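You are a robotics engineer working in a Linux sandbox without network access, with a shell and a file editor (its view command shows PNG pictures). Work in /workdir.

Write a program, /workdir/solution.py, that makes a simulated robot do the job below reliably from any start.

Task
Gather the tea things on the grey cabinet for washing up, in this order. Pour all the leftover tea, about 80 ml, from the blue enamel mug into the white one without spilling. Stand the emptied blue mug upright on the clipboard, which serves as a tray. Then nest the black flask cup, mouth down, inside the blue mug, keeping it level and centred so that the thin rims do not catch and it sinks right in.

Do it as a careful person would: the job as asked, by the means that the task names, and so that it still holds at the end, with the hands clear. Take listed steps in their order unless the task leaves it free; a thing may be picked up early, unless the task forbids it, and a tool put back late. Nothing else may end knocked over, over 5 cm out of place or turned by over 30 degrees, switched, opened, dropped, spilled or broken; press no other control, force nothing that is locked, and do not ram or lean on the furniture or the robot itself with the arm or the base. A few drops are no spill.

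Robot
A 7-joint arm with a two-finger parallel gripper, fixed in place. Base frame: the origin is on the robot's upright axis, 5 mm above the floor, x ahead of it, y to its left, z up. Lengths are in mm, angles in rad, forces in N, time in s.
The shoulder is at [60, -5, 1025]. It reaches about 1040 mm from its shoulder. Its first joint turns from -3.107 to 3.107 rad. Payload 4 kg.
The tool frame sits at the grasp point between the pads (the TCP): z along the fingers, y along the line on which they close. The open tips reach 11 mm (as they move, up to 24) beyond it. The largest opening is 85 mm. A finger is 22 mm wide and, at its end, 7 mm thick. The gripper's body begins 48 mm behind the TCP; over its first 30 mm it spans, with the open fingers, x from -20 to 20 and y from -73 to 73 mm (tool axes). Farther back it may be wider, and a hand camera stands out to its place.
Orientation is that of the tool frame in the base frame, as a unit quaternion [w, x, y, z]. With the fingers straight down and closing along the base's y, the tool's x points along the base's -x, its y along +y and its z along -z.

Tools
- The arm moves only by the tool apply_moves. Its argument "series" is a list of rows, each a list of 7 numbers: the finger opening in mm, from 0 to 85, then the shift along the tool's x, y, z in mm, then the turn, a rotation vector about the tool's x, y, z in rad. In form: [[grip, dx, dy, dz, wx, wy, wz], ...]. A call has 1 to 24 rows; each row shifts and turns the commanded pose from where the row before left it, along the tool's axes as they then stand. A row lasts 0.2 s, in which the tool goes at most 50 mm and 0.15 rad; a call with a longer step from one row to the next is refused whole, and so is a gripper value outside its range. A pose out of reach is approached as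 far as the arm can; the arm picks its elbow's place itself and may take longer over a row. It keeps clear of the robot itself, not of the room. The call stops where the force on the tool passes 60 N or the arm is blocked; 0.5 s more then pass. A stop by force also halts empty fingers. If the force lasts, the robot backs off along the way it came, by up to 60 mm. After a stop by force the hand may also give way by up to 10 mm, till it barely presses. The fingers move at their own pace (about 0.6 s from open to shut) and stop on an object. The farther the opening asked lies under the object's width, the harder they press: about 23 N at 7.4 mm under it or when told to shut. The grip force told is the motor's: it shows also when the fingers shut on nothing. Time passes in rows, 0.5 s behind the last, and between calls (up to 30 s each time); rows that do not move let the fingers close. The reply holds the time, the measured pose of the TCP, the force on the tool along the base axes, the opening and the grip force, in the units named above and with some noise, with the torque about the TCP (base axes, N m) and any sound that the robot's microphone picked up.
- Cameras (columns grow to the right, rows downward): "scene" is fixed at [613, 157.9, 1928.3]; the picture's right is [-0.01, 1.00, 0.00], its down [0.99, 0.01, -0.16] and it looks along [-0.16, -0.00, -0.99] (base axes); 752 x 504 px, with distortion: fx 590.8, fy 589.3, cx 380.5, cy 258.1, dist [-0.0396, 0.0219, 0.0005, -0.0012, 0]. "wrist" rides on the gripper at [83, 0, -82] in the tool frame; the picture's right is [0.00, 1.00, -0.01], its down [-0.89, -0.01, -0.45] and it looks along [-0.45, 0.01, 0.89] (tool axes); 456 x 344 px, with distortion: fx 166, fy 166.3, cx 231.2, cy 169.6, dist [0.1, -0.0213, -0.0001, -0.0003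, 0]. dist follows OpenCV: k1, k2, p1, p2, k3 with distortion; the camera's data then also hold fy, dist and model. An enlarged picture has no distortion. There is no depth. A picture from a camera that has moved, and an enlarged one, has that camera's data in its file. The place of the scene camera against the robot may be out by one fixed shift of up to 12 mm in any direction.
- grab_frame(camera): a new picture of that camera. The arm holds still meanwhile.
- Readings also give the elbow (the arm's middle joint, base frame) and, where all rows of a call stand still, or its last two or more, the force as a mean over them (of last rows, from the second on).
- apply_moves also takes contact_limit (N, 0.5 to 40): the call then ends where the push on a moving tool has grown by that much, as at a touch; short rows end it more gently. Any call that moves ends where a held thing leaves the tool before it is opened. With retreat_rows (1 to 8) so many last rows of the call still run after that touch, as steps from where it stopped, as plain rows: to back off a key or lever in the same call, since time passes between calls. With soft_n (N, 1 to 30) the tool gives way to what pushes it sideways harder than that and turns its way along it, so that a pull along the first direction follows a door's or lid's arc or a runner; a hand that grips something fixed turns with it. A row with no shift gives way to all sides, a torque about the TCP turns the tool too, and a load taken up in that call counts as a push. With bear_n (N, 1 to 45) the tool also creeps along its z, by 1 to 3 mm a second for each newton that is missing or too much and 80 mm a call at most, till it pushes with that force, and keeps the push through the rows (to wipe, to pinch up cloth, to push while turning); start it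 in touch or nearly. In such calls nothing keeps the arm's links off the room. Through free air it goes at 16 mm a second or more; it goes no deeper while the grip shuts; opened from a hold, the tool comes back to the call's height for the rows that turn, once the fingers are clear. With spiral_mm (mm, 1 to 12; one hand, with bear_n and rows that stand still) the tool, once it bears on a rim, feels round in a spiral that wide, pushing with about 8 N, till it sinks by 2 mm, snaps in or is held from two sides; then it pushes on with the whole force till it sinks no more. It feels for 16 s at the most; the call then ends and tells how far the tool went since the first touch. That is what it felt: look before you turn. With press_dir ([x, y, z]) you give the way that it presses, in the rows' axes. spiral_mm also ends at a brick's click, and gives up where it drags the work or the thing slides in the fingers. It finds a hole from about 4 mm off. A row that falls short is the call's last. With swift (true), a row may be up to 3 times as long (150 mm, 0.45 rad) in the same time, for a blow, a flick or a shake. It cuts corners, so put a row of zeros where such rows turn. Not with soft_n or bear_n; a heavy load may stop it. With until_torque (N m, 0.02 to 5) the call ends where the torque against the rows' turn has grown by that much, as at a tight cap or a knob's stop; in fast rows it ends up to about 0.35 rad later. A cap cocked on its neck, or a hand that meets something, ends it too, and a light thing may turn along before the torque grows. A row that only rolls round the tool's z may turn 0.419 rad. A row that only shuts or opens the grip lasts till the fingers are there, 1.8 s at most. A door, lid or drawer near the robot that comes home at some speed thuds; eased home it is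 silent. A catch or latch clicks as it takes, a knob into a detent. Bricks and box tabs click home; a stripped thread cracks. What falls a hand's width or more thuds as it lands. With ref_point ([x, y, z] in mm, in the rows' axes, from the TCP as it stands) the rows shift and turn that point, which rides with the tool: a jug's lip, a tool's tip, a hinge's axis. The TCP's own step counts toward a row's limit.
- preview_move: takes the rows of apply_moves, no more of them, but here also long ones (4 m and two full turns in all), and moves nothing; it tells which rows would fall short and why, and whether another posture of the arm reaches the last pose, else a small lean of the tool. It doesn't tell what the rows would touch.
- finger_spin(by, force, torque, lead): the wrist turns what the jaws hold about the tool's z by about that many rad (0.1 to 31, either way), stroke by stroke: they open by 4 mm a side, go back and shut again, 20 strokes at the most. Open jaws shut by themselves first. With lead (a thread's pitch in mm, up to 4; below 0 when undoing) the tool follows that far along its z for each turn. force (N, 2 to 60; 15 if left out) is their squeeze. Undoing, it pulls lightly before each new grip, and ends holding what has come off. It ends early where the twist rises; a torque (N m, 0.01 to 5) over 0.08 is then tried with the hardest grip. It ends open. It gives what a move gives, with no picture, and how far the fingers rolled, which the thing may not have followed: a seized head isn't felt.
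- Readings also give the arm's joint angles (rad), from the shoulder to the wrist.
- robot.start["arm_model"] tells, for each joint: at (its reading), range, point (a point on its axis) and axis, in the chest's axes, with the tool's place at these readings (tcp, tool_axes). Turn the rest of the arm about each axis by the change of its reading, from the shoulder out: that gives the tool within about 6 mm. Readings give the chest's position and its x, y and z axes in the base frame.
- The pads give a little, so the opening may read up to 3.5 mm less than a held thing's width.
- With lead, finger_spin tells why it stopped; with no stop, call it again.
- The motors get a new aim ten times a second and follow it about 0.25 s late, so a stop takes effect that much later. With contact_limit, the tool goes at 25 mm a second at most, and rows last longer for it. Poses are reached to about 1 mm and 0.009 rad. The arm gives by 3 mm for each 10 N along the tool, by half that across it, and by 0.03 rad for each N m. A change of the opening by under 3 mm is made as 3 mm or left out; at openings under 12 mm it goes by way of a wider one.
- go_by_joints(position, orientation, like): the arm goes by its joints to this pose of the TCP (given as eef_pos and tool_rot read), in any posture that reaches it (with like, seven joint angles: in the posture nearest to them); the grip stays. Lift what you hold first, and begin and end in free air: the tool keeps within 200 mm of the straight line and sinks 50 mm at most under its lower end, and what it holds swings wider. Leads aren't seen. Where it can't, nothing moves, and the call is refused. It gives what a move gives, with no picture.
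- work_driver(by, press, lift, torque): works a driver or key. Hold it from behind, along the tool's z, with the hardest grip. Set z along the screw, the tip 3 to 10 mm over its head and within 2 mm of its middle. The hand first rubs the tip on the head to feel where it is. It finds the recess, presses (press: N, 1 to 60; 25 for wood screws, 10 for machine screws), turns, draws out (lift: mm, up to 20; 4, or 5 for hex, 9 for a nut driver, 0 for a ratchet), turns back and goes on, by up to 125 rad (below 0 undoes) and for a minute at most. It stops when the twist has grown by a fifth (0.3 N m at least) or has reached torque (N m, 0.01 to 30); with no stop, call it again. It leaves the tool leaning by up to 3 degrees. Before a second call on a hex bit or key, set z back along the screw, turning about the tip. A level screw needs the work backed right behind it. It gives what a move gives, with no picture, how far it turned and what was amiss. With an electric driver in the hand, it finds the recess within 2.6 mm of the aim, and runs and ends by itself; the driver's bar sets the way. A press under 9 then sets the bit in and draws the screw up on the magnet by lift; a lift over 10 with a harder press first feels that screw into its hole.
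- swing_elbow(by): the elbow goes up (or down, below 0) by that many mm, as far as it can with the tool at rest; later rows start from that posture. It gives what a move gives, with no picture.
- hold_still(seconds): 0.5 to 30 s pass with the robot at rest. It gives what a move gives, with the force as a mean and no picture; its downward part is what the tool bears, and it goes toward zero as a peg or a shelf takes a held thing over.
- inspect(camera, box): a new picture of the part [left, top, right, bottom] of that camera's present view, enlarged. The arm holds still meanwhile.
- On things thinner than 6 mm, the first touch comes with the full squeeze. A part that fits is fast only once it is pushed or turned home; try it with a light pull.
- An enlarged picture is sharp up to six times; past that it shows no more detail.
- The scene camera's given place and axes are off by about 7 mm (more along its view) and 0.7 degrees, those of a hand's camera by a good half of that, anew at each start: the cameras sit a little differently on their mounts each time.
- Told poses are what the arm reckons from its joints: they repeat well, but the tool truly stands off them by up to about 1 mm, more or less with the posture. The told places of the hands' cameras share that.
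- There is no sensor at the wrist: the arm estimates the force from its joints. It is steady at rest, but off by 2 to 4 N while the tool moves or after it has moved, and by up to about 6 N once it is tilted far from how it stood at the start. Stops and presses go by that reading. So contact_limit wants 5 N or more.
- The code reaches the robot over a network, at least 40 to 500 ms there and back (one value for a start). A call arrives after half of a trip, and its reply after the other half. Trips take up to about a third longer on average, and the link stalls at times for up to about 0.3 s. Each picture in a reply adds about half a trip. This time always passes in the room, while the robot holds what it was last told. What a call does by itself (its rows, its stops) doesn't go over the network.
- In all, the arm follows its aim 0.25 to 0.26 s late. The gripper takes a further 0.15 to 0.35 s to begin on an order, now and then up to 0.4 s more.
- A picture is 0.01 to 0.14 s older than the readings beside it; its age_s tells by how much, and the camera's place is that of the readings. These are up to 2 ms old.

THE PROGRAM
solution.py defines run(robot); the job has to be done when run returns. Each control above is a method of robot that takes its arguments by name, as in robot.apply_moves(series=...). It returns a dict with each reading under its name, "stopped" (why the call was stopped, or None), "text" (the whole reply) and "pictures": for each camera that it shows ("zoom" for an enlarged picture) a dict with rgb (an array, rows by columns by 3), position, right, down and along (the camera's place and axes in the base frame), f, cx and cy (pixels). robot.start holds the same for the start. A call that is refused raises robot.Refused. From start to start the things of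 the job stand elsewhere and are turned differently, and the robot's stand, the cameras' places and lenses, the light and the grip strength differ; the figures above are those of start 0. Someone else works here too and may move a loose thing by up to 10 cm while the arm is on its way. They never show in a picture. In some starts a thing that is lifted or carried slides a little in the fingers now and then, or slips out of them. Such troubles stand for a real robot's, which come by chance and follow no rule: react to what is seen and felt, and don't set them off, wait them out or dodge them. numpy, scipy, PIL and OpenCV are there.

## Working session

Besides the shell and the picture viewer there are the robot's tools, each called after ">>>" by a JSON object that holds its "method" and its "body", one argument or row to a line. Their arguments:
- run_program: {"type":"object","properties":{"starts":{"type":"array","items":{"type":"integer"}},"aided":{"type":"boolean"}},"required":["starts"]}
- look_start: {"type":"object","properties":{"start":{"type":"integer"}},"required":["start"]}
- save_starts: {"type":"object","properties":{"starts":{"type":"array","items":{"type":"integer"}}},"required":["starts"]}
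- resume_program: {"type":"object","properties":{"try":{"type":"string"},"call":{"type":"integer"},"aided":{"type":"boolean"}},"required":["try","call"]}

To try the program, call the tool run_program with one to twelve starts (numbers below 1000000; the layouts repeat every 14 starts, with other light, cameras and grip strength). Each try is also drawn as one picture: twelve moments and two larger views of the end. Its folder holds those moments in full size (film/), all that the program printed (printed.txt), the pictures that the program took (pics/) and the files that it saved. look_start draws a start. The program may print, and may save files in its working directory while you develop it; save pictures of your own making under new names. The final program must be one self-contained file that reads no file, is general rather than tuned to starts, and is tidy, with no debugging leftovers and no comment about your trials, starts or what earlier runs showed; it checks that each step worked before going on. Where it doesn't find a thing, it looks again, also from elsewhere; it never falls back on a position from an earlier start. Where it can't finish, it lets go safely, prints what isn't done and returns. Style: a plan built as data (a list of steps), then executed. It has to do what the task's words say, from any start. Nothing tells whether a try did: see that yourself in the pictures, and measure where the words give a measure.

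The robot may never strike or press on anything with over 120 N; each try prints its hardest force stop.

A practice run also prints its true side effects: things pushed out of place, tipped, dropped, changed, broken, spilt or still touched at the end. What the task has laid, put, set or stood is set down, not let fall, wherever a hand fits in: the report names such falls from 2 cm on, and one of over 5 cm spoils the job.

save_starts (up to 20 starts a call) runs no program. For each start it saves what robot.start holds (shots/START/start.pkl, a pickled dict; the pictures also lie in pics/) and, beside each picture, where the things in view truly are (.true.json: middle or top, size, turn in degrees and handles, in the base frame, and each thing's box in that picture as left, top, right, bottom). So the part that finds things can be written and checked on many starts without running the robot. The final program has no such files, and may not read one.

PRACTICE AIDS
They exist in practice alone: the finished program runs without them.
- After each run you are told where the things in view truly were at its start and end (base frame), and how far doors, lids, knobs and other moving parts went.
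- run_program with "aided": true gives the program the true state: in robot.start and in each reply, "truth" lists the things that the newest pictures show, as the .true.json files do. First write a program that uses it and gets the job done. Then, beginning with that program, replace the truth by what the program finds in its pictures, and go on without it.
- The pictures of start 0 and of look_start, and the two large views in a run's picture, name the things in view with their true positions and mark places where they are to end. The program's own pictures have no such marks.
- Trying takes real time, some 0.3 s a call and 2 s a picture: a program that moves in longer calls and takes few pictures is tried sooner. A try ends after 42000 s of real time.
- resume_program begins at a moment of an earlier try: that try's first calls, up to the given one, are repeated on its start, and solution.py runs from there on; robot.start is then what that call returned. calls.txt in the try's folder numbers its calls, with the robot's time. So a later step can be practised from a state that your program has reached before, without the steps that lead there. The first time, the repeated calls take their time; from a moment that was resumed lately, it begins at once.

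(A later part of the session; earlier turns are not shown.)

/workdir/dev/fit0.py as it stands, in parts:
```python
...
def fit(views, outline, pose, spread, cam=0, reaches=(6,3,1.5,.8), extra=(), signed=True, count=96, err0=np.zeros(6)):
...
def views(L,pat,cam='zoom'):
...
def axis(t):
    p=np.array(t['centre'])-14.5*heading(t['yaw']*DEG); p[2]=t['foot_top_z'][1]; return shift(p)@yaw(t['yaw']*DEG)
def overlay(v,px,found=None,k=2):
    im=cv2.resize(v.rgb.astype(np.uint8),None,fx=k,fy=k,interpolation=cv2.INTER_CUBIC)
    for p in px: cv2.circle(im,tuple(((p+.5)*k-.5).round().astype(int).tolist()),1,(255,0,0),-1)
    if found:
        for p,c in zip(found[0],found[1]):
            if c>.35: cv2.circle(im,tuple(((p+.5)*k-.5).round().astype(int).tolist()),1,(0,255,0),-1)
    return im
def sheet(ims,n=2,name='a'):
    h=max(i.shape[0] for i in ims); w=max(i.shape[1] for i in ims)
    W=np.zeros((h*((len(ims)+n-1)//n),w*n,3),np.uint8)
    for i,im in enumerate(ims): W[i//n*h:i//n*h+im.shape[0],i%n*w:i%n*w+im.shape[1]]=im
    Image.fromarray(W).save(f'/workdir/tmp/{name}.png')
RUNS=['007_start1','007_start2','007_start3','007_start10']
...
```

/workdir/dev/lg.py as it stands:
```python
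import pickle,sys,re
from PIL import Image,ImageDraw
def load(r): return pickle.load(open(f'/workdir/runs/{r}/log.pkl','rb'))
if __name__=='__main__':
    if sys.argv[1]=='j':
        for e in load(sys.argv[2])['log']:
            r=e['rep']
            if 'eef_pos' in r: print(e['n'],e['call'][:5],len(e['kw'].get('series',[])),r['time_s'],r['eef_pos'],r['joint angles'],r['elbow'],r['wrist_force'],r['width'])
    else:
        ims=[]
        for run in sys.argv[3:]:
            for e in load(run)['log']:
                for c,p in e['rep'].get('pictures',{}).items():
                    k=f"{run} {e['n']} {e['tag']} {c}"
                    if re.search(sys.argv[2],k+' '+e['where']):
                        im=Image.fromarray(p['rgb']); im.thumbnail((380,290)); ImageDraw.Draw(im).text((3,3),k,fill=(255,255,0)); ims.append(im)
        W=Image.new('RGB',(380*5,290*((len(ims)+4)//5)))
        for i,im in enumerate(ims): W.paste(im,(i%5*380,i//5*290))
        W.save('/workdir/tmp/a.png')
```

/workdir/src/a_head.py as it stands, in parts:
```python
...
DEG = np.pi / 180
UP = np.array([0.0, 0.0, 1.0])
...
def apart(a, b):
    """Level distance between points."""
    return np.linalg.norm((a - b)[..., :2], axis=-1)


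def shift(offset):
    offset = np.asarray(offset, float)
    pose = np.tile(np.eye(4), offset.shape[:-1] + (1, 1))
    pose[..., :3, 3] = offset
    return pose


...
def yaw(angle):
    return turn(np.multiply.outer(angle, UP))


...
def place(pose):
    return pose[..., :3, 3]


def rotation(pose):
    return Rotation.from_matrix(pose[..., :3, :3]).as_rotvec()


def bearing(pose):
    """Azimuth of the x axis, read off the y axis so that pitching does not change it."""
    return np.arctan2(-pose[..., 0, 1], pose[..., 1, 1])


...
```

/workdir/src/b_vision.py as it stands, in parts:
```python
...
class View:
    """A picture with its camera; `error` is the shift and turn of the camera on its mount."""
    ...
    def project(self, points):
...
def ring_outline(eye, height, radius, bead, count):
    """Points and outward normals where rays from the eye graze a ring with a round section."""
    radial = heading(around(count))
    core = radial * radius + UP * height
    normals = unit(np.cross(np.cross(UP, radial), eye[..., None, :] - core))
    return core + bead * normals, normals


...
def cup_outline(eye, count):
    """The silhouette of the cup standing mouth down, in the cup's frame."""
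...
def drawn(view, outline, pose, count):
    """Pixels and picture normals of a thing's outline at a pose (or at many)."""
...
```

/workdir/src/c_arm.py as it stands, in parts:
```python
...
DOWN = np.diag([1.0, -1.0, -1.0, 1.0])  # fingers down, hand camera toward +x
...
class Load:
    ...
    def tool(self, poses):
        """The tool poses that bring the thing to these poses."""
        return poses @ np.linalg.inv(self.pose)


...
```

View /workdir/tmp/a.png

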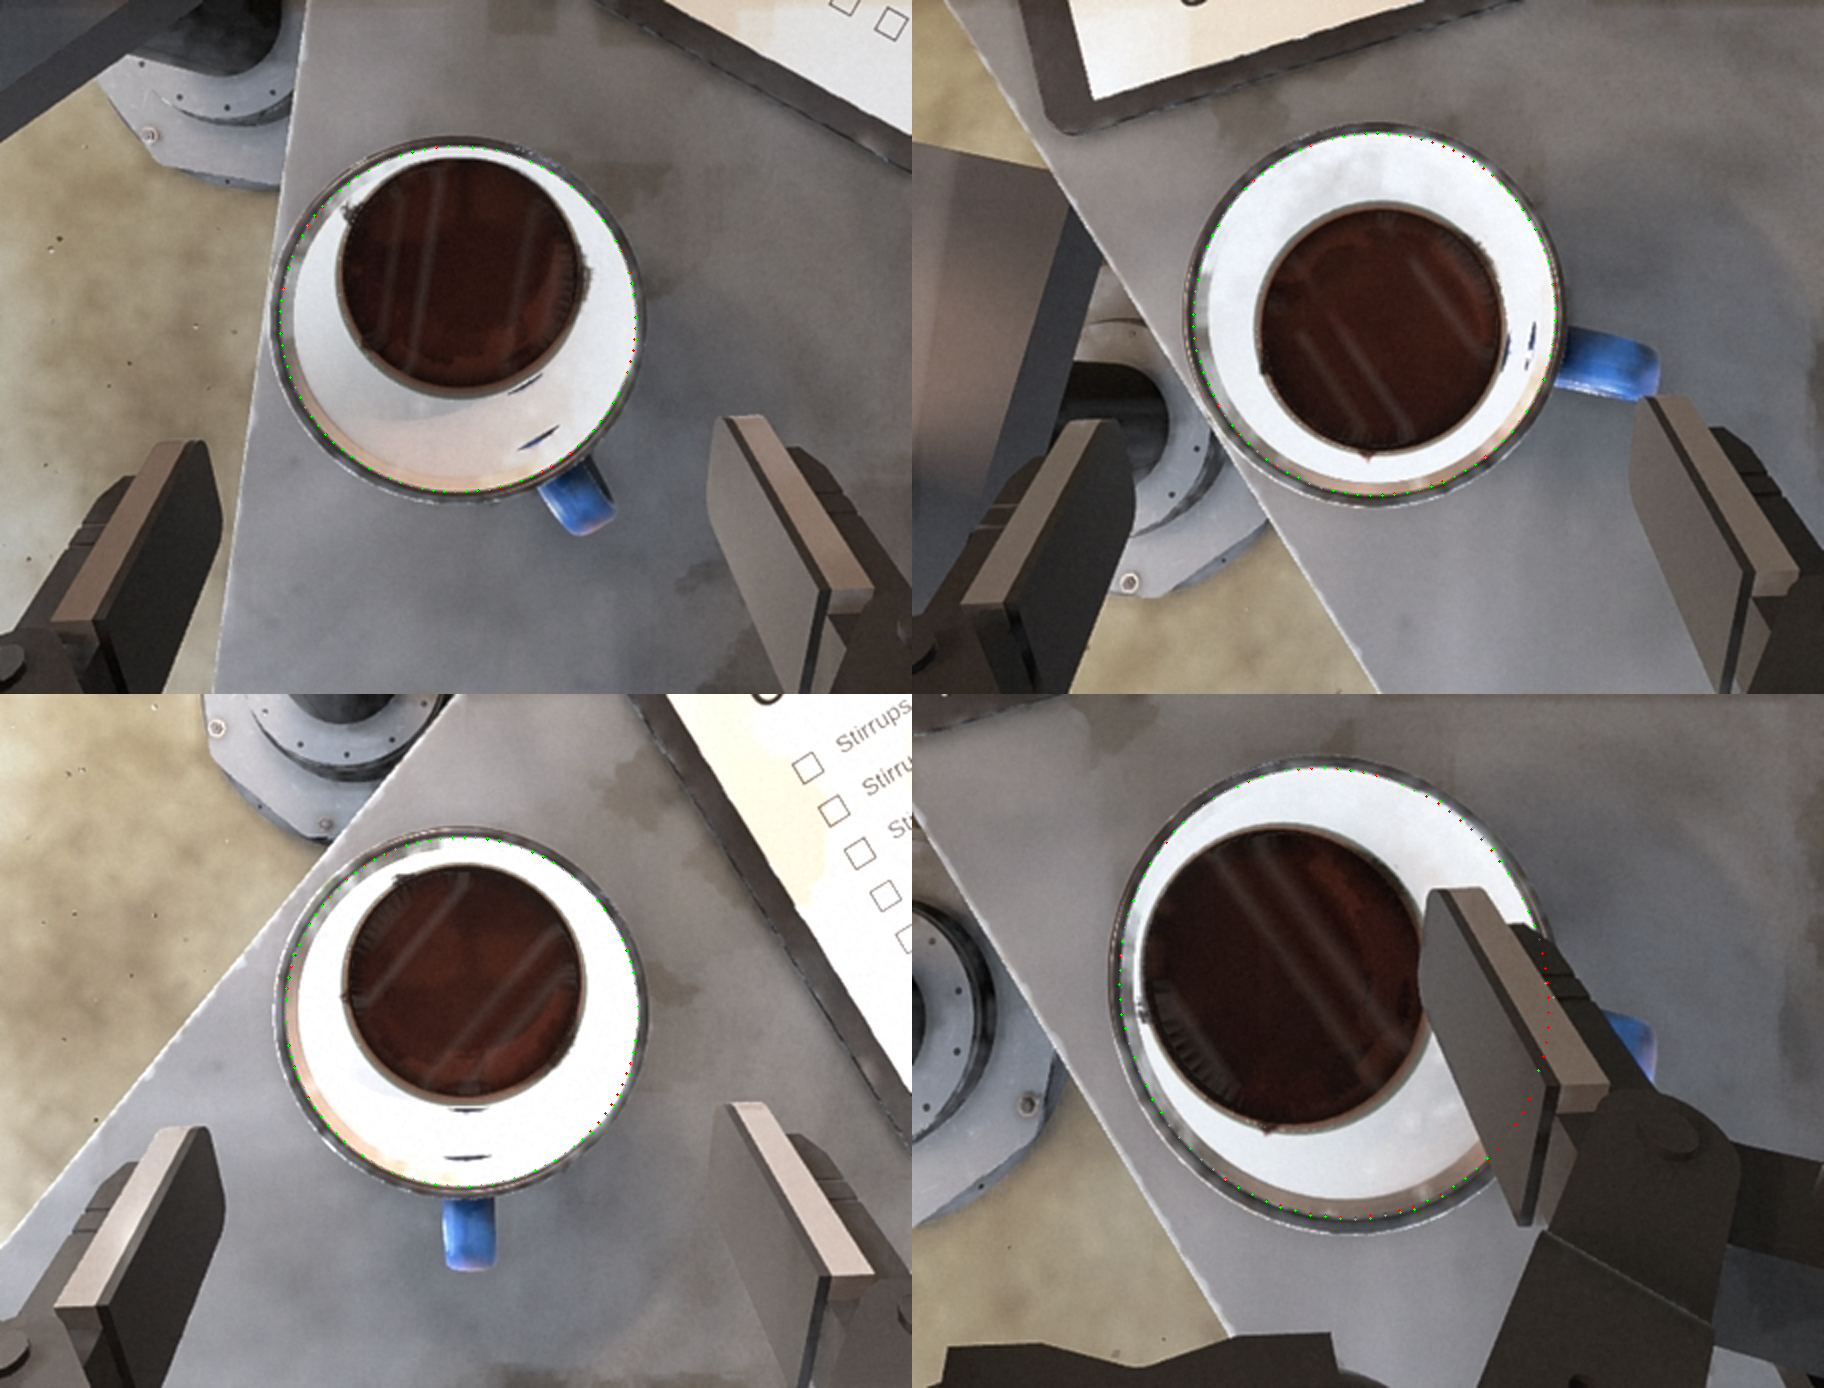

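```bash
cd /workdir && cat > dev/fit1.py <<'E'
from fit0 import *
np.set_printoptions(precision=2)
def rim3(eye,count):
    points, normals = ring_outline(eye, -2, 44, -2, count)
    return points, -normals
import t1
def cup2(eye,count,a=0,b=0,c=0):
    t1.CUP_RADIUS,t1.CUP_SHOULDER,t1.CUP_FILLET=37+a,27.5+b-c,7+c
    return cup_outline(eye,count)
ims=[]
for r in RUNS:
    L=load(r); T=L['start']['truth']; B=axis(T[0])
    V=views(L,'look blue mug|pregrasp')
    p,x,sh,md=fit(V,rim3,B,[8,8,8,0,0],1,reaches=(8,4,2,1,.8)); err=x[5:11]
    print(r,place(p)-place(B),x[5:8],x[8:11]/DEG,np.array(md),T[0]['size'],T[3]['size'])
    W=axis(T[1]); p,x,sh,md=fit(views(L,'look white mug'),rim3,W,[8,8,8,0,0],err0=err); print('  white',place(p)-place(W),np.array(sh),np.array(md))
    C=shift([*T[3]['centre'][:2],T[3]['foot_top_z'][0]+66.4])
    V=views(L,'look cup|pregrasp cup')
    p,x,sh,md=fit(V,cup2,C,[3,3,.5,0,0],extra=[2,2,3],signed=False,err0=err,reaches=(3,2,1,.8))
    print('  cup',place(p)-place(C),x[11:],np.array(sh),np.array(md))
    C=p
    H=views(L,'held cup|held cup short|cup over'); Hw=views(L,'held cup|cup over','wrist')
    t=[t for t in Hw[0].truth if t['name']=='flask cup'][0]
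    rel=np.linalg.inv(H[0].tool)@shift(np.array(t['centre'])+33.2*UP)
    for v in H:
        c=v.tool@rel
        p,x,sh,md=fit([v],cup2,c,[3,3,.3,0,0],extra=[2,2,3],signed=False,err0=err,reaches=(3,2,1,.8))
        print('  ',v.tag,x[:5],x[11:],np.array(sh),np.array(md))
        if v.tag=='held cup short': ims.append(overlay(v,drawn(v,lambda e,c:cup2(e,c,*x[11:]),p,96)[0],fit.found[0]))
sheet(ims)
E
cd dev && python3 fit1.py
```

```text
007_start1 [-0.5  -0.2   0.52] [-0.35  0.33 -4.64] [ 0.02 -0.    0.14] [0.08 0.06 0.09 0.07] [118.0, 86.0, 80.0] [74.0, 72.0, 66.0]
  white [0.12 0.52 0.52] [1.] [0.04]
  cup [ 0.35 -0.69 -0.02] [ 0.97 -0.04  2.29] [0.82 0.93] [0.13 0.11]
   held cup [-0.5  -0.05 -0.04 -0.    0.  ] [1.68 0.67 4.31] [0.97] [0.1]
   held cup short [-0.82 -0.75 -0.03  0.    0.  ] [1.25 0.49 2.96] [0.98] [0.15]
   cup over [-0.33 -0.55  0.01 -0.   -0.  ] [1.29 0.07 0.34] [0.94] [0.09]
007_start2 [-0.48 -0.06  0.17] [-0.79  2.05 -5.72] [-0.27 -0.08  0.12] [0.06 0.1  0.04 0.15] [118.0, 86.0, 80.0] [74.0, 72.0, 66.0]
  white [ 0.68 -0.34 -0.01] [0.99] [0.03]
  cup [ 0.33 -1.09 -0.3 ] [0.58 0.39 3.45] [0.89 0.88] [0.19 0.17]
   held cup [ 0.75 -0.8  -0.1   0.   -0.  ] [0.45 0.53 4.24] [0.88] [0.09]
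   held cup short [ 0.16 -0.18 -0.05  0.   -0.  ] [ 0.02 -0.09  2.58] [0.96] [0.15]
   cup over [-0.09  0.06 -0.05  0.    0.  ] [-0.13 -0.6   1.09] [0.95] [0.09]
007_start3 [0.39 0.28 0.68] [1.42 0.04 1.16] [-0.02  0.11 -0.07] [0.17 0.06 0.09 0.06] [118.0, 86.0, 80.0] [74.0, 72.0, 66.0]
  white [0.24 0.78 0.53] [1.] [0.06]
  cup [ 0.71  1.34 -0.12] [0.85 0.32 3.32] [0.92 0.9 ] [0.09 0.1 ]
   held cup [ 0.55  0.31 -0.11  0.    0.  ] [0.04 0.11 2.34] [0.94] [0.08]
   held cup short [ 1.52  0.69  0.02  0.   -0.  ] [0.77 0.29 1.97] [0.97] [0.12]
   cup over [ 0.67  0.28 -0.05 -0.    0.  ] [ 0.74 -0.07  1.56] [0.97] [0.1]
007_start10 [-0.56 -0.03  0.24] [ 2.64 -1.2  -5.5 ] [-0.57  0.19 -0.04] [0.07 0.11 0.07 0.07] [118.0, 86.0, 80.0] [74.0, 72.0, 66.0]
  white [-0.12  0.37  0.25] [1.] [0.07]
  cup [-0.18 -0.01  0.34] [ 1.13 -0.43  1.44] [0.95 0.88] [0.15 0.11]
   held cup [-0.57 -0.45 -0.05 -0.   -0.  ] [ 0.58 -0.45  1.1 ] [0.92] [0.06]
   held cup short [-0.85 -0.24 -0.05  0.    0.  ] [ 0.49 -0.3   3.91] [0.96] [0.08]
   cup over [-0.19 -1.04  0.01 -0.    0.  ] [ 0.24 -0.99  1.06] [0.92] [0.08]
```

View /workdir/tmp/a.png

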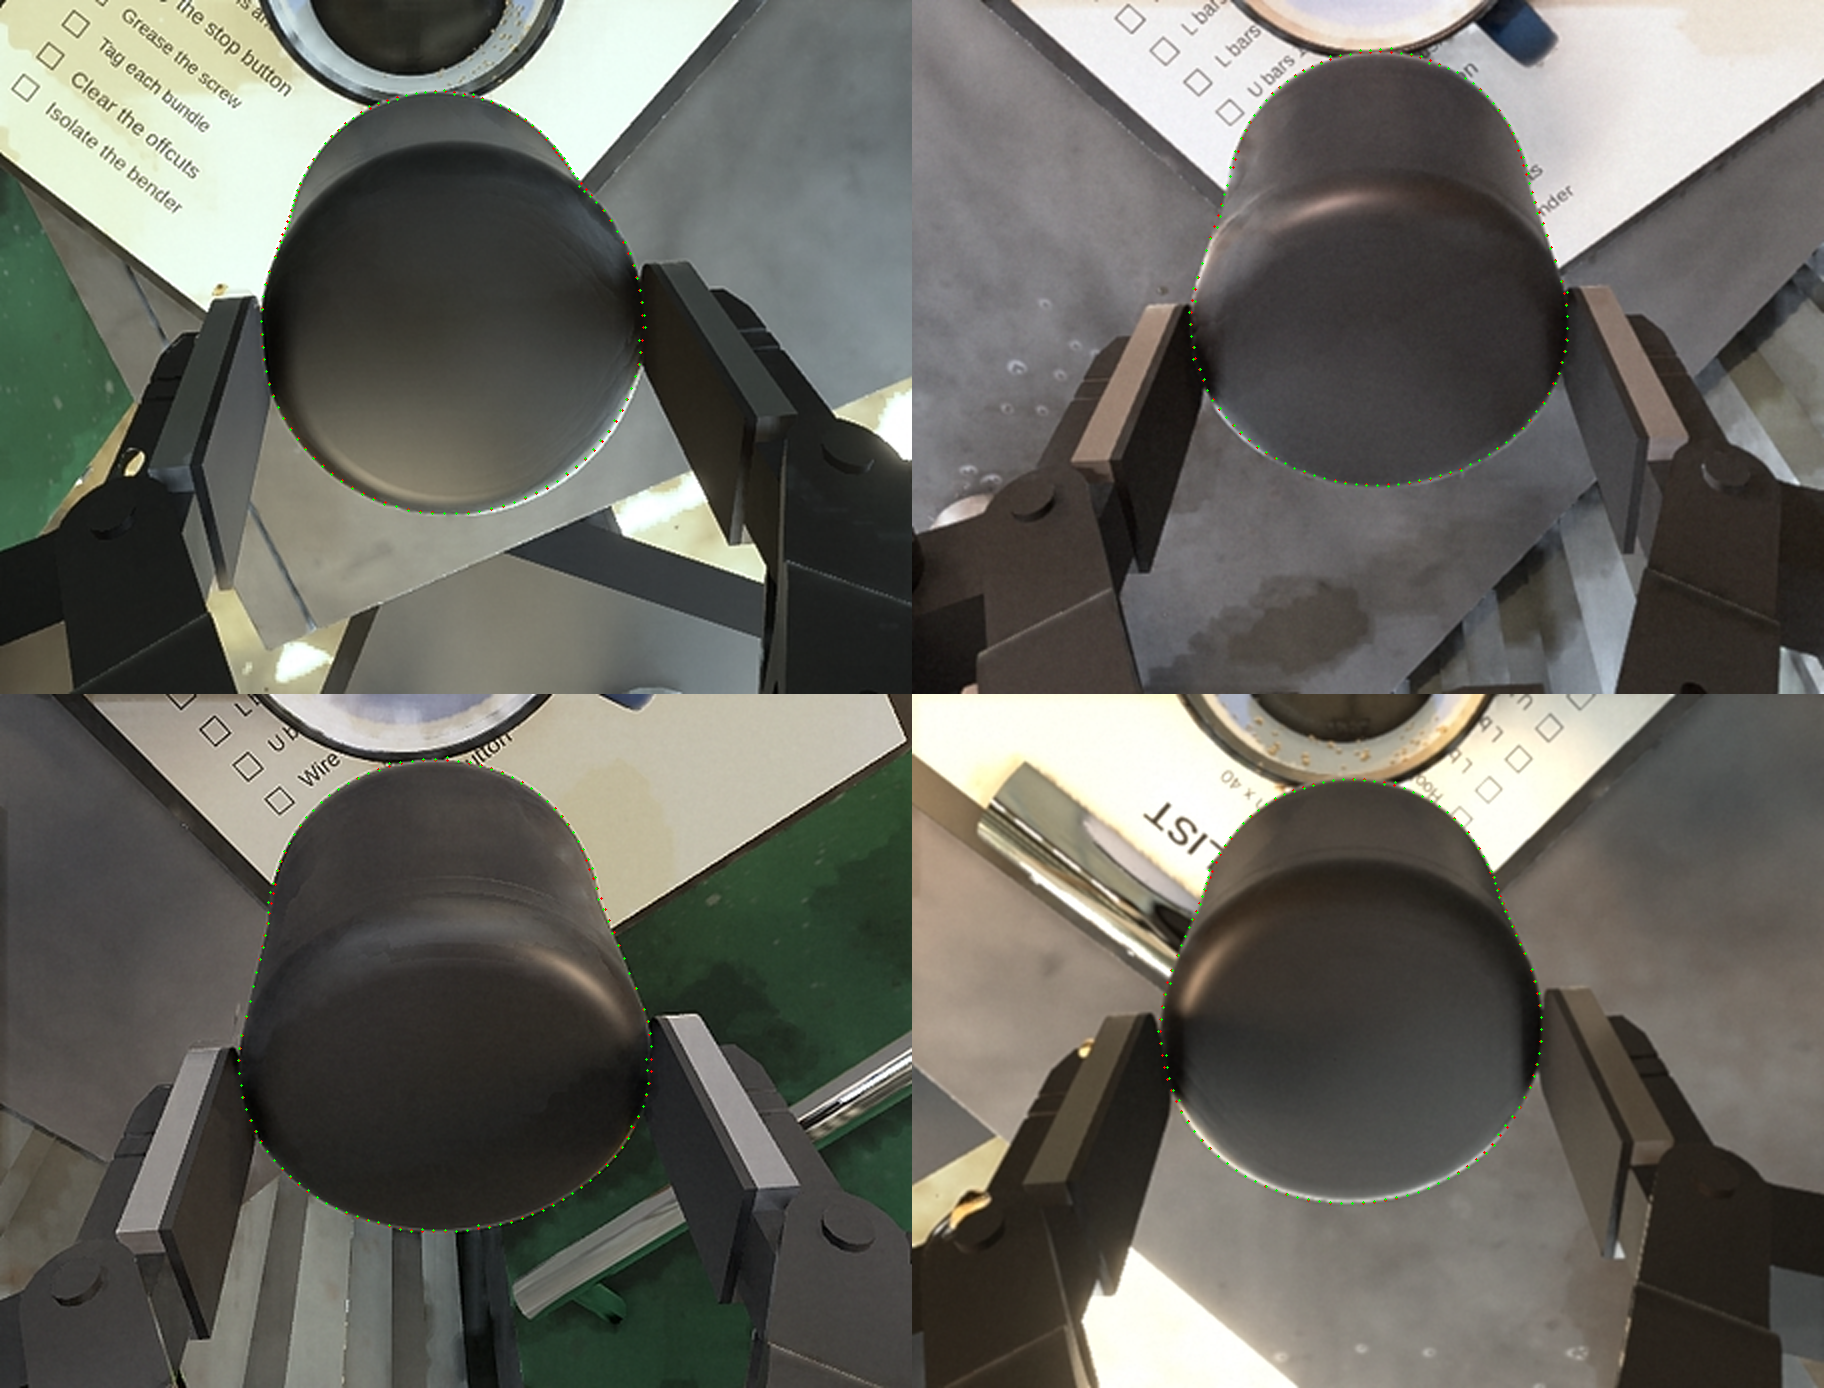

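```bash
cd /workdir && cat > dev/fit2.py <<'E'
from fit0 import *
np.set_printoptions(precision=2)
def rim3(eye,count):
    points, normals = ring_outline(eye, -2, 44, -2, count)
    return points, -normals
import t1
t1.CUP_RADIUS,t1.CUP_SHOULDER,t1.CUP_FILLET=37.7,25.1,9.5
for r in RUNS:
    L=load(r); T=L['start']['truth']; B=axis(T[0])
    V=views(L,'look blue mug|pregrasp')
    p,x,sh,md=fit(V,rim3,B,[8,8,8,0,0],1,reaches=(8,4,2,1,.8)); err=x[5:11]
    print(r,[l for l in open(f'../runs/{r}/printed.txt') if l.startswith(('touch','cup '))])
    H=views(L,'held cup|held cup short|cup over')+views(L,'in','wrist'); Hw=views(L,'held cup|cup over','wrist')
    t=[t for t in Hw[0].truth if t['name']=='flask cup'][0]
    rel=np.linalg.inv(H[0].tool)@shift(np.array(t['centre'])+33.2*UP)@yaw(bearing(H[0].tool@DOWN))
    K=np.array(T[2]['centre'])
    M=min([axis(t) for t in views(L,'placed','wrist')[0].truth if t['name']=='enamel mug'],key=lambda p:apart(place(p),K))
    M=shift(place(M))@yaw(bearing(H[2].tool@DOWN))
    for v in views(L,'placed|short|cup over'):
        p,x,sh,md=fit([v],rim3,M,[3,3,3,0,0],err0=err,reaches=(2,1,.8)); print('  rim',v.tag,x[:3],np.array(sh),np.array(md),end='')
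        p,x,sh,md=fit([v],rim3,M,[3,3,3,.02,.02],err0=err,reaches=(2,1,.8)); print('   free',x[:3],x[3:5]/DEG)
    for v in H:
        c=v.tool@rel
        for sp in (0,.03):
            p,x,sh,md=fit([v],cup_outline,c,[3,3,3,sp,sp],signed=False,err0=err,reaches=(3,2,1,.8))
            over=np.linalg.inv(M)@H[2].tool@np.linalg.inv(v.tool)@p@shift(-66.5*UP)
            print('  ',v.tag.ljust(15),x[:3],x[3:5]/DEG,np.array(sh),np.array(md),'mouth',place(over),end='')
        print()
E
cd dev && python3 fit2.py
```

```text
007_start1 ['touch True 3.7999999999999545\n', 'cup 14.0 67.6 35.4\n', 'cup over cup ([491.0, 345.0, 1034.0], -180.0, 0) intool [-8.5 -0.6 43. ] w 67.6 34.3 q3 0.145\n', 'touch True 54.714127527987785\n']Traceback (most recent call last):
  File "/workdir/dev/fit2.py", line 15, in <module>
    rel=np.linalg.inv(H[0].tool)@shift(np.array(t['centre'])+33.2*UP)@yaw(bearing(H[0].tool@DOWN))
                                                                                            ^^^^
NameError: name 'DOWN' is not defined
```

```bash
cd /workdir/dev && sed -i 's/^import t1$/import t1; DOWN=np.diag([1.,-1,-1,1])/; s/l.startswith((.touch.,.cup .))/l.startswith("touch")/' fit2.py && python3 fit2.py
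```

```text
007_start1 ['touch True 3.7999999999999545\n', 'touch True 54.714127527987785\n']
  rim placed [-0.24 -0.24  0.96] [0.85] [0.07]   free [-0.37 -0.35  0.73] [ 0.64 -0.99]
  rim short [ 0.07 -0.7   1.01] [0.92] [0.08]   free [ 0.2  -0.71  1.13] [0.08 0.71]
  rim cup over [-0.18 -0.46  1.86] [0.48] [0.08]   free [-0.18 -0.49  1.74] [ 0.31 -0.39]
   held cup        [ 0.65 -0.21  0.85] [0. 0.] [0.96] [0.11] mouth [ 0.41  0.52 16.64]   held cup        [ 0.36 -0.06  0.68] [-0.4  -0.34] [0.94] [0.11] mouth [ 0.52  0.2  16.48]
   held cup short  [ 0.33 -0.98  1.04] [0. 0.] [0.96] [0.16] mouth [ 0.09 -0.25 16.84]   held cup short  [ 0.1  -0.88  0.97] [-0.23 -0.35] [0.97] [0.18] mouth [ 0.27 -0.42 16.77]
   cup over        [ 0.68 -0.31  1.69] [0. 0.] [0.9] [0.12] mouth [ 0.44  0.43 17.49]   cup over        [ 0.24 -0.37  1.48] [-0.02 -0.46] [0.94] [0.11] mouth [ 0.53  0.34 17.28]
   in              [1.13 0.12 0.66] [0. 0.] [0.68] [0.33] mouth [ 0.89  0.85 16.45]   in              [-1.51  0.61 -1.3 ] [-0.85 -2.24] [0.77] [0.22] mouth [ 0.84  0.35 14.55]
007_start2 ['touch True 8.600000000000023\n', 'touch True 0.20000000000004547\n']
  rim placed [-0.05  0.71 -0.73] [0.83] [0.05]   free [-0.06  0.72 -0.75] [-0.1  -0.07]
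  rim short [-0.05  0.55 -0.84] [1.] [0.08]   free [-0.41  0.69 -0.55] [-0.76 -1.78]
  rim cup over [-0.19  0.76  0.45] [0.48] [0.1]   free [-0.19  0.74  0.5 ] [ 0.52 -0.09]
   held cup        [-1.44  0.29 -0.95] [0. 0.] [0.84] [0.17] mouth [-0.09  0.66 15.95]   held cup        [ 0.31  0.26 -0.63] [0.29 1.72] [0.94] [0.13] mouth [-0.34  0.96 16.3 ]
   held cup short  [-1.27  0.06 -1.13] [0. 0.] [0.96] [0.15] mouth [ 0.09  0.43 15.77]   held cup short  [-0.67  0.1  -0.99] [-0.    0.67] [0.94] [0.14] mouth [-0.09  0.47 15.91]
   cup over        [-1.05  0.13 -0.9 ] [0. 0.] [0.94] [0.11] mouth [ 0.3  0.5 16. ]   cup over        [-1.77 -0.1  -1.13] [ 0.41 -0.7 ] [0.96] [0.09] mouth [ 0.4   0.74 15.77]
   in              [ 2.24 -0.58  3.24] [0. 0.] [0.53] [0.39] mouth [ 3.57 -0.22 20.16]   in              [ 1.97 -0.1   3.34] [-1.5  -0.03] [0.55] [0.38] mouth [ 3.33 -1.48 20.27]
007_start3 ['touch True 3.8999999999999773\n', 'touch True 55.0\n']
  rim placed [-0.7   0.41  0.63] [0.86] [0.05]   free [-0.55  0.33  0.44] [0.56 0.83]
  rim short [-0.13 -0.16  0.6 ] [0.96] [0.1]   free [-0.3  -0.65  0.77] [ 2.26 -0.77]
  rim cup over [-0.35  0.22  3.07] [0.51] [0.07]   free [-0.34  0.23  2.65] [-0.28 -0.78]
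   held cup        [-1.33  0.3  -0.56] [0. 0.] [0.93] [0.12] mouth [-0.46 -1.58 17.04]   held cup        [-0.62  0.48 -0.43] [-0.32  0.79] [0.95] [0.13] mouth [-0.66 -1.76 17.17]
   held cup short  [-1.06  0.98  0.74] [0. 0.] [0.96] [0.11] mouth [-0.19 -0.89 18.33]   held cup short  [-0.69  0.91  0.83] [0.11 0.37] [0.97] [0.11] mouth [-0.26 -0.83 18.43]
   cup over        [-0.45  0.43  0.37] [0. 0.] [0.98] [0.12] mouth [ 0.41 -1.44 17.97]   cup over        [-0.92  0.51  0.29] [-0.17 -0.5 ] [0.97] [0.11] mouth [ 0.52 -1.55 17.89]
   in              [-0.4   0.64  1.1 ] [0. 0.] [0.78] [0.23] mouth [ 0.47 -1.23 18.7 ]   in              [-1.43  0.74  0.83] [-0.17 -1.03] [0.81] [0.22] mouth [ 0.63 -1.33 18.44]
007_start10 ['touch True 5.5\n', 'touch True 57.42480678957406\n']
  rim placed [-0.57  0.69  0.71] [0.88] [0.06]   free [-0.7   0.76  0.54] [-0.64 -0.74]
  rim short [-0.14  0.85  0.25] [0.92] [0.08]   free [0.08 0.96 0.42] [-0.56  1.08]
  rim cup over [-0.74  0.66  1.57] [0.5] [0.05]   free [-0.74  0.68  1.47] [-0.32 -0.25]
   held cup        [-0.25 -0.66 -0.39] [0. 0.] [0.89] [0.12] mouth [ 0.18 -0.62 15.12]   held cup        [-0.86 -0.72 -0.53] [ 0.19 -0.87] [0.93] [0.06] mouth [ 0.58 -0.45 14.99]
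   held cup short  [-0.53 -0.82 -2.08] [0. 0.] [0.94] [0.08] mouth [-0.09 -0.78 13.43]   held cup short  [-1.13 -0.99 -2.33] [ 0.25 -0.59] [0.96] [0.07] mouth [ 0.01 -0.66 13.18]
   cup over        [ 0.08 -0.29 -1.34] [0. 0.] [0.82] [0.17] mouth [ 0.52 -0.25 14.17]   cup over        [-1.45 -0.38 -2.06] [ 0.07 -1.51] [0.9] [0.08] mouth [ 0.74 -0.25 13.48]
   in              [ 0.27 -0.15 -0.33] [0. 0.] [0.57] [0.39] mouth [ 0.7  -0.1  15.18]   in              [-1.05  0.37 -0.48] [-1.74 -2.39] [0.59] [0.36] mouth [ 2.16 -1.6  15.13]
```

```bash
cd /workdir && cat > dev/fit3.py <<'E'
from fit0 import *
np.set_printoptions(precision=2)
def rim3(eye,count):
    points, normals = ring_outline(eye, -2, 44, -2, count)
    return points, -normals
import t1; DOWN=np.diag([1.,-1,-1,1]); inv=np.linalg.inv
t1.CUP_RADIUS,t1.CUP_SHOULDER,t1.CUP_FILLET=37.7,25.1,9.5
for r in RUNS:
    L=load(r); T=L['start']['truth']; B=axis(T[0]); s=L['start']
    tool=shift(s['eef_pos']); tool[:3,:3]=Rotation.from_quat(np.roll(s['tool_rot'],-1)).as_matrix()
    mount=inv(tool)@View(s['pictures']['wrist'],np.zeros(6)).told
    print(r,s['tool_rot'],{k:v for k,v in L['log'][-1]['rep']['pictures']['zoom'].items() if k!='rgb'})
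    for v in sorted(views(L,'held cup.*|short|cup over|in|look blue mug')+views(L,'held cup.*|short|cup over|in|look blue mug','wrist'),key=lambda v:v.n):
        d=inv(v.tool)@v.told@inv(mount); print('  ',v.n,v.tag,place(d),rotation(d)/DEG)
    if r==RUNS[1]: break
print(L['log'][-3]['rep']['text'])
E
cd dev && python3 fit3.py
```

```text
007_start1 [0.002, 0.0, 1.0, 0.001] {'position': array([ 538.2,  371.8, 1212. ]), 'right': array([ 0.36, -0.93,  0.03]), 'down': array([-0.93, -0.35,  0.12]), 'along': array([-0.1 , -0.07, -0.99]), 'f': 689.8, 'cx': 218.7, 'cy': 89.7, 'age_s': 0.11}
   9 look blue mug [-0.23  0.38  0.22] [-0.23 -0.15 -0.07]
   10 look blue mug [-0.23  0.49  0.12] [-0.24 -0.15 -0.07]
   12 look blue mug [0.4  0.25 0.12] [-0.09 -0.09 -0.27]
   13 look blue mug [0.42 0.28 0.36] [-0.07 -0.13 -0.3 ]
   15 look blue mug [-0.2  -0.04 -0.04] [-0.19 -0.09  0.17]
   16 look blue mug [-0.13 -0.04 -0.22] [-0.23 -0.09  0.21]
   67 held cup [0.22 0.08 0.39] [-0.13  0.13 -0.15]
   68 held cup [0.23 0.09 0.09] [-0.11  0.14 -0.14]
   70 short [-0.17  0.79  0.02] [-0.21 -0.04 -0.06]
   71 short [-0.16  0.88 -0.07] [-0.22 -0.03 -0.05]
   72 held cup short [-0.08  0.93 -0.05] [-0.22 -0.03 -0.05]
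   75 cup over [-0.2   0.35  0.05] [-0.15  0.09 -0.01]
   76 cup over [-0.24  0.32 -0.15] [-0.15  0.1  -0.01]
   78 in [0.12 0.21 0.21] [-0.13  0.07 -0.03]
007_start2 [0.0, 0.0, 1.0, 0.0] {'position': array([ 221.6,  415.2, 1138.5]), 'right': array([0.22, 0.98, 0.01]), 'down': array([ 0.89, -0.2 ,  0.4 ]), 'along': array([ 0.39, -0.08, -0.92]), 'f': 508.7, 'cx': 232.6, 'cy': 123.1, 'age_s': 0.034}
   8 look blue mug [-0.56  0.   -0.  ] [ 0.06 -0.03  0.11]
   9 look blue mug [-0.71  0.08 -0.03] [ 0.07 -0.02  0.11]
   11 look blue mug [-0.19 -0.3  -0.77] [ 0.18 -0.14 -0.08]
   12 look blue mug [-0.01 -0.27 -0.78] [ 0.19 -0.17 -0.15]
   14 look blue mug [ 0.13 -0.03 -0.17] [ 0.09 -0.19  0.09]
   15 look blue mug [ 0.17 -0.18 -0.26] [ 0.05 -0.19  0.17]
   66 held cup [ 0.14 -0.03 -0.04] [ 0.03 -0.12  0.03]
   67 held cup [ 0.16 -0.04  0.27] [ 0.04 -0.12  0.02]
   69 short [-0.39 -0.08 -0.05] [0.06 0.03 0.03]
   70 short [-0.49  0.01  0.05] [0.07 0.03 0.03]
   71 held cup short [-0.49  0.    0.14] [0.07 0.02 0.03]
   74 cup over [-0.3  -0.26  0.09] [ 0.02 -0.    0.11]
   75 cup over [-0.48 -0.15  0.09] [ 0.04 -0.    0.12]
   77 in [-0.09 -0.13 -0.23] [ 0.07 -0.04 -0.  ]
time_s: 115.3
eef_pos: [303.6, 396.3, 1055.3]
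tool_rot: [0.001, 0.086, 0.996, 0.001]
wrist_force: [-0.2, 0.2, -1.8]
moment: [-0.05, -0.03, 0.03]
width: 85.2
gripper_force: 0.1
joint angles: [1.026, 0.375, 0.014, 1.36, -0.003, 1.405, 1.957]
elbow: [143.9, 128.9, 1416.0]
joints allow a turn about the tool's z of: [5.934, -1.222]
chest position: [-0.1, 0.1, 1024.9]
chest axes: [[1.0, 0.0, 0.0], [0.0, 1.0, 0.0], [0.0, 0.0, 1.0]]
```

```bash
cd /workdir && cat > dev/fit4.py <<'E'
from fit0 import *
np.set_printoptions(precision=2)
import t1; DOWN=np.diag([1.,-1,-1,1]); inv=np.linalg.inv
ims=[]
for r in RUNS:
    L=load(r)
    for v in views(L,'cup over|short'):
        K=np.array(L['start']['truth'][2]['centre'])
        M=min([axis(t) for t in views(L,'placed','wrist')[0].truth if t['name']=='enamel mug'],key=lambda p:apart(place(p),K))
        c=v.project(place(M)); s=v.focal[0]/np.linalg.norm(v.eye-place(M))*52
        x0,y0=int(c[0]-s),max(0,int(c[1]-s))
        ims.append(cv2.resize(v.rgb[y0:y0+int(1.3*s),x0:x0+int(2*s)].astype(np.uint8),(620,403),interpolation=cv2.INTER_CUBIC))
sheet(ims[1::2]+ims[:4:2],3)
print(L['log'][-1]['rep']['pictures']['zoom']['right'].tolist())
E
cd dev && python3 fit4.py
```

```text
[0.8503, -0.5238, 0.0517]
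```

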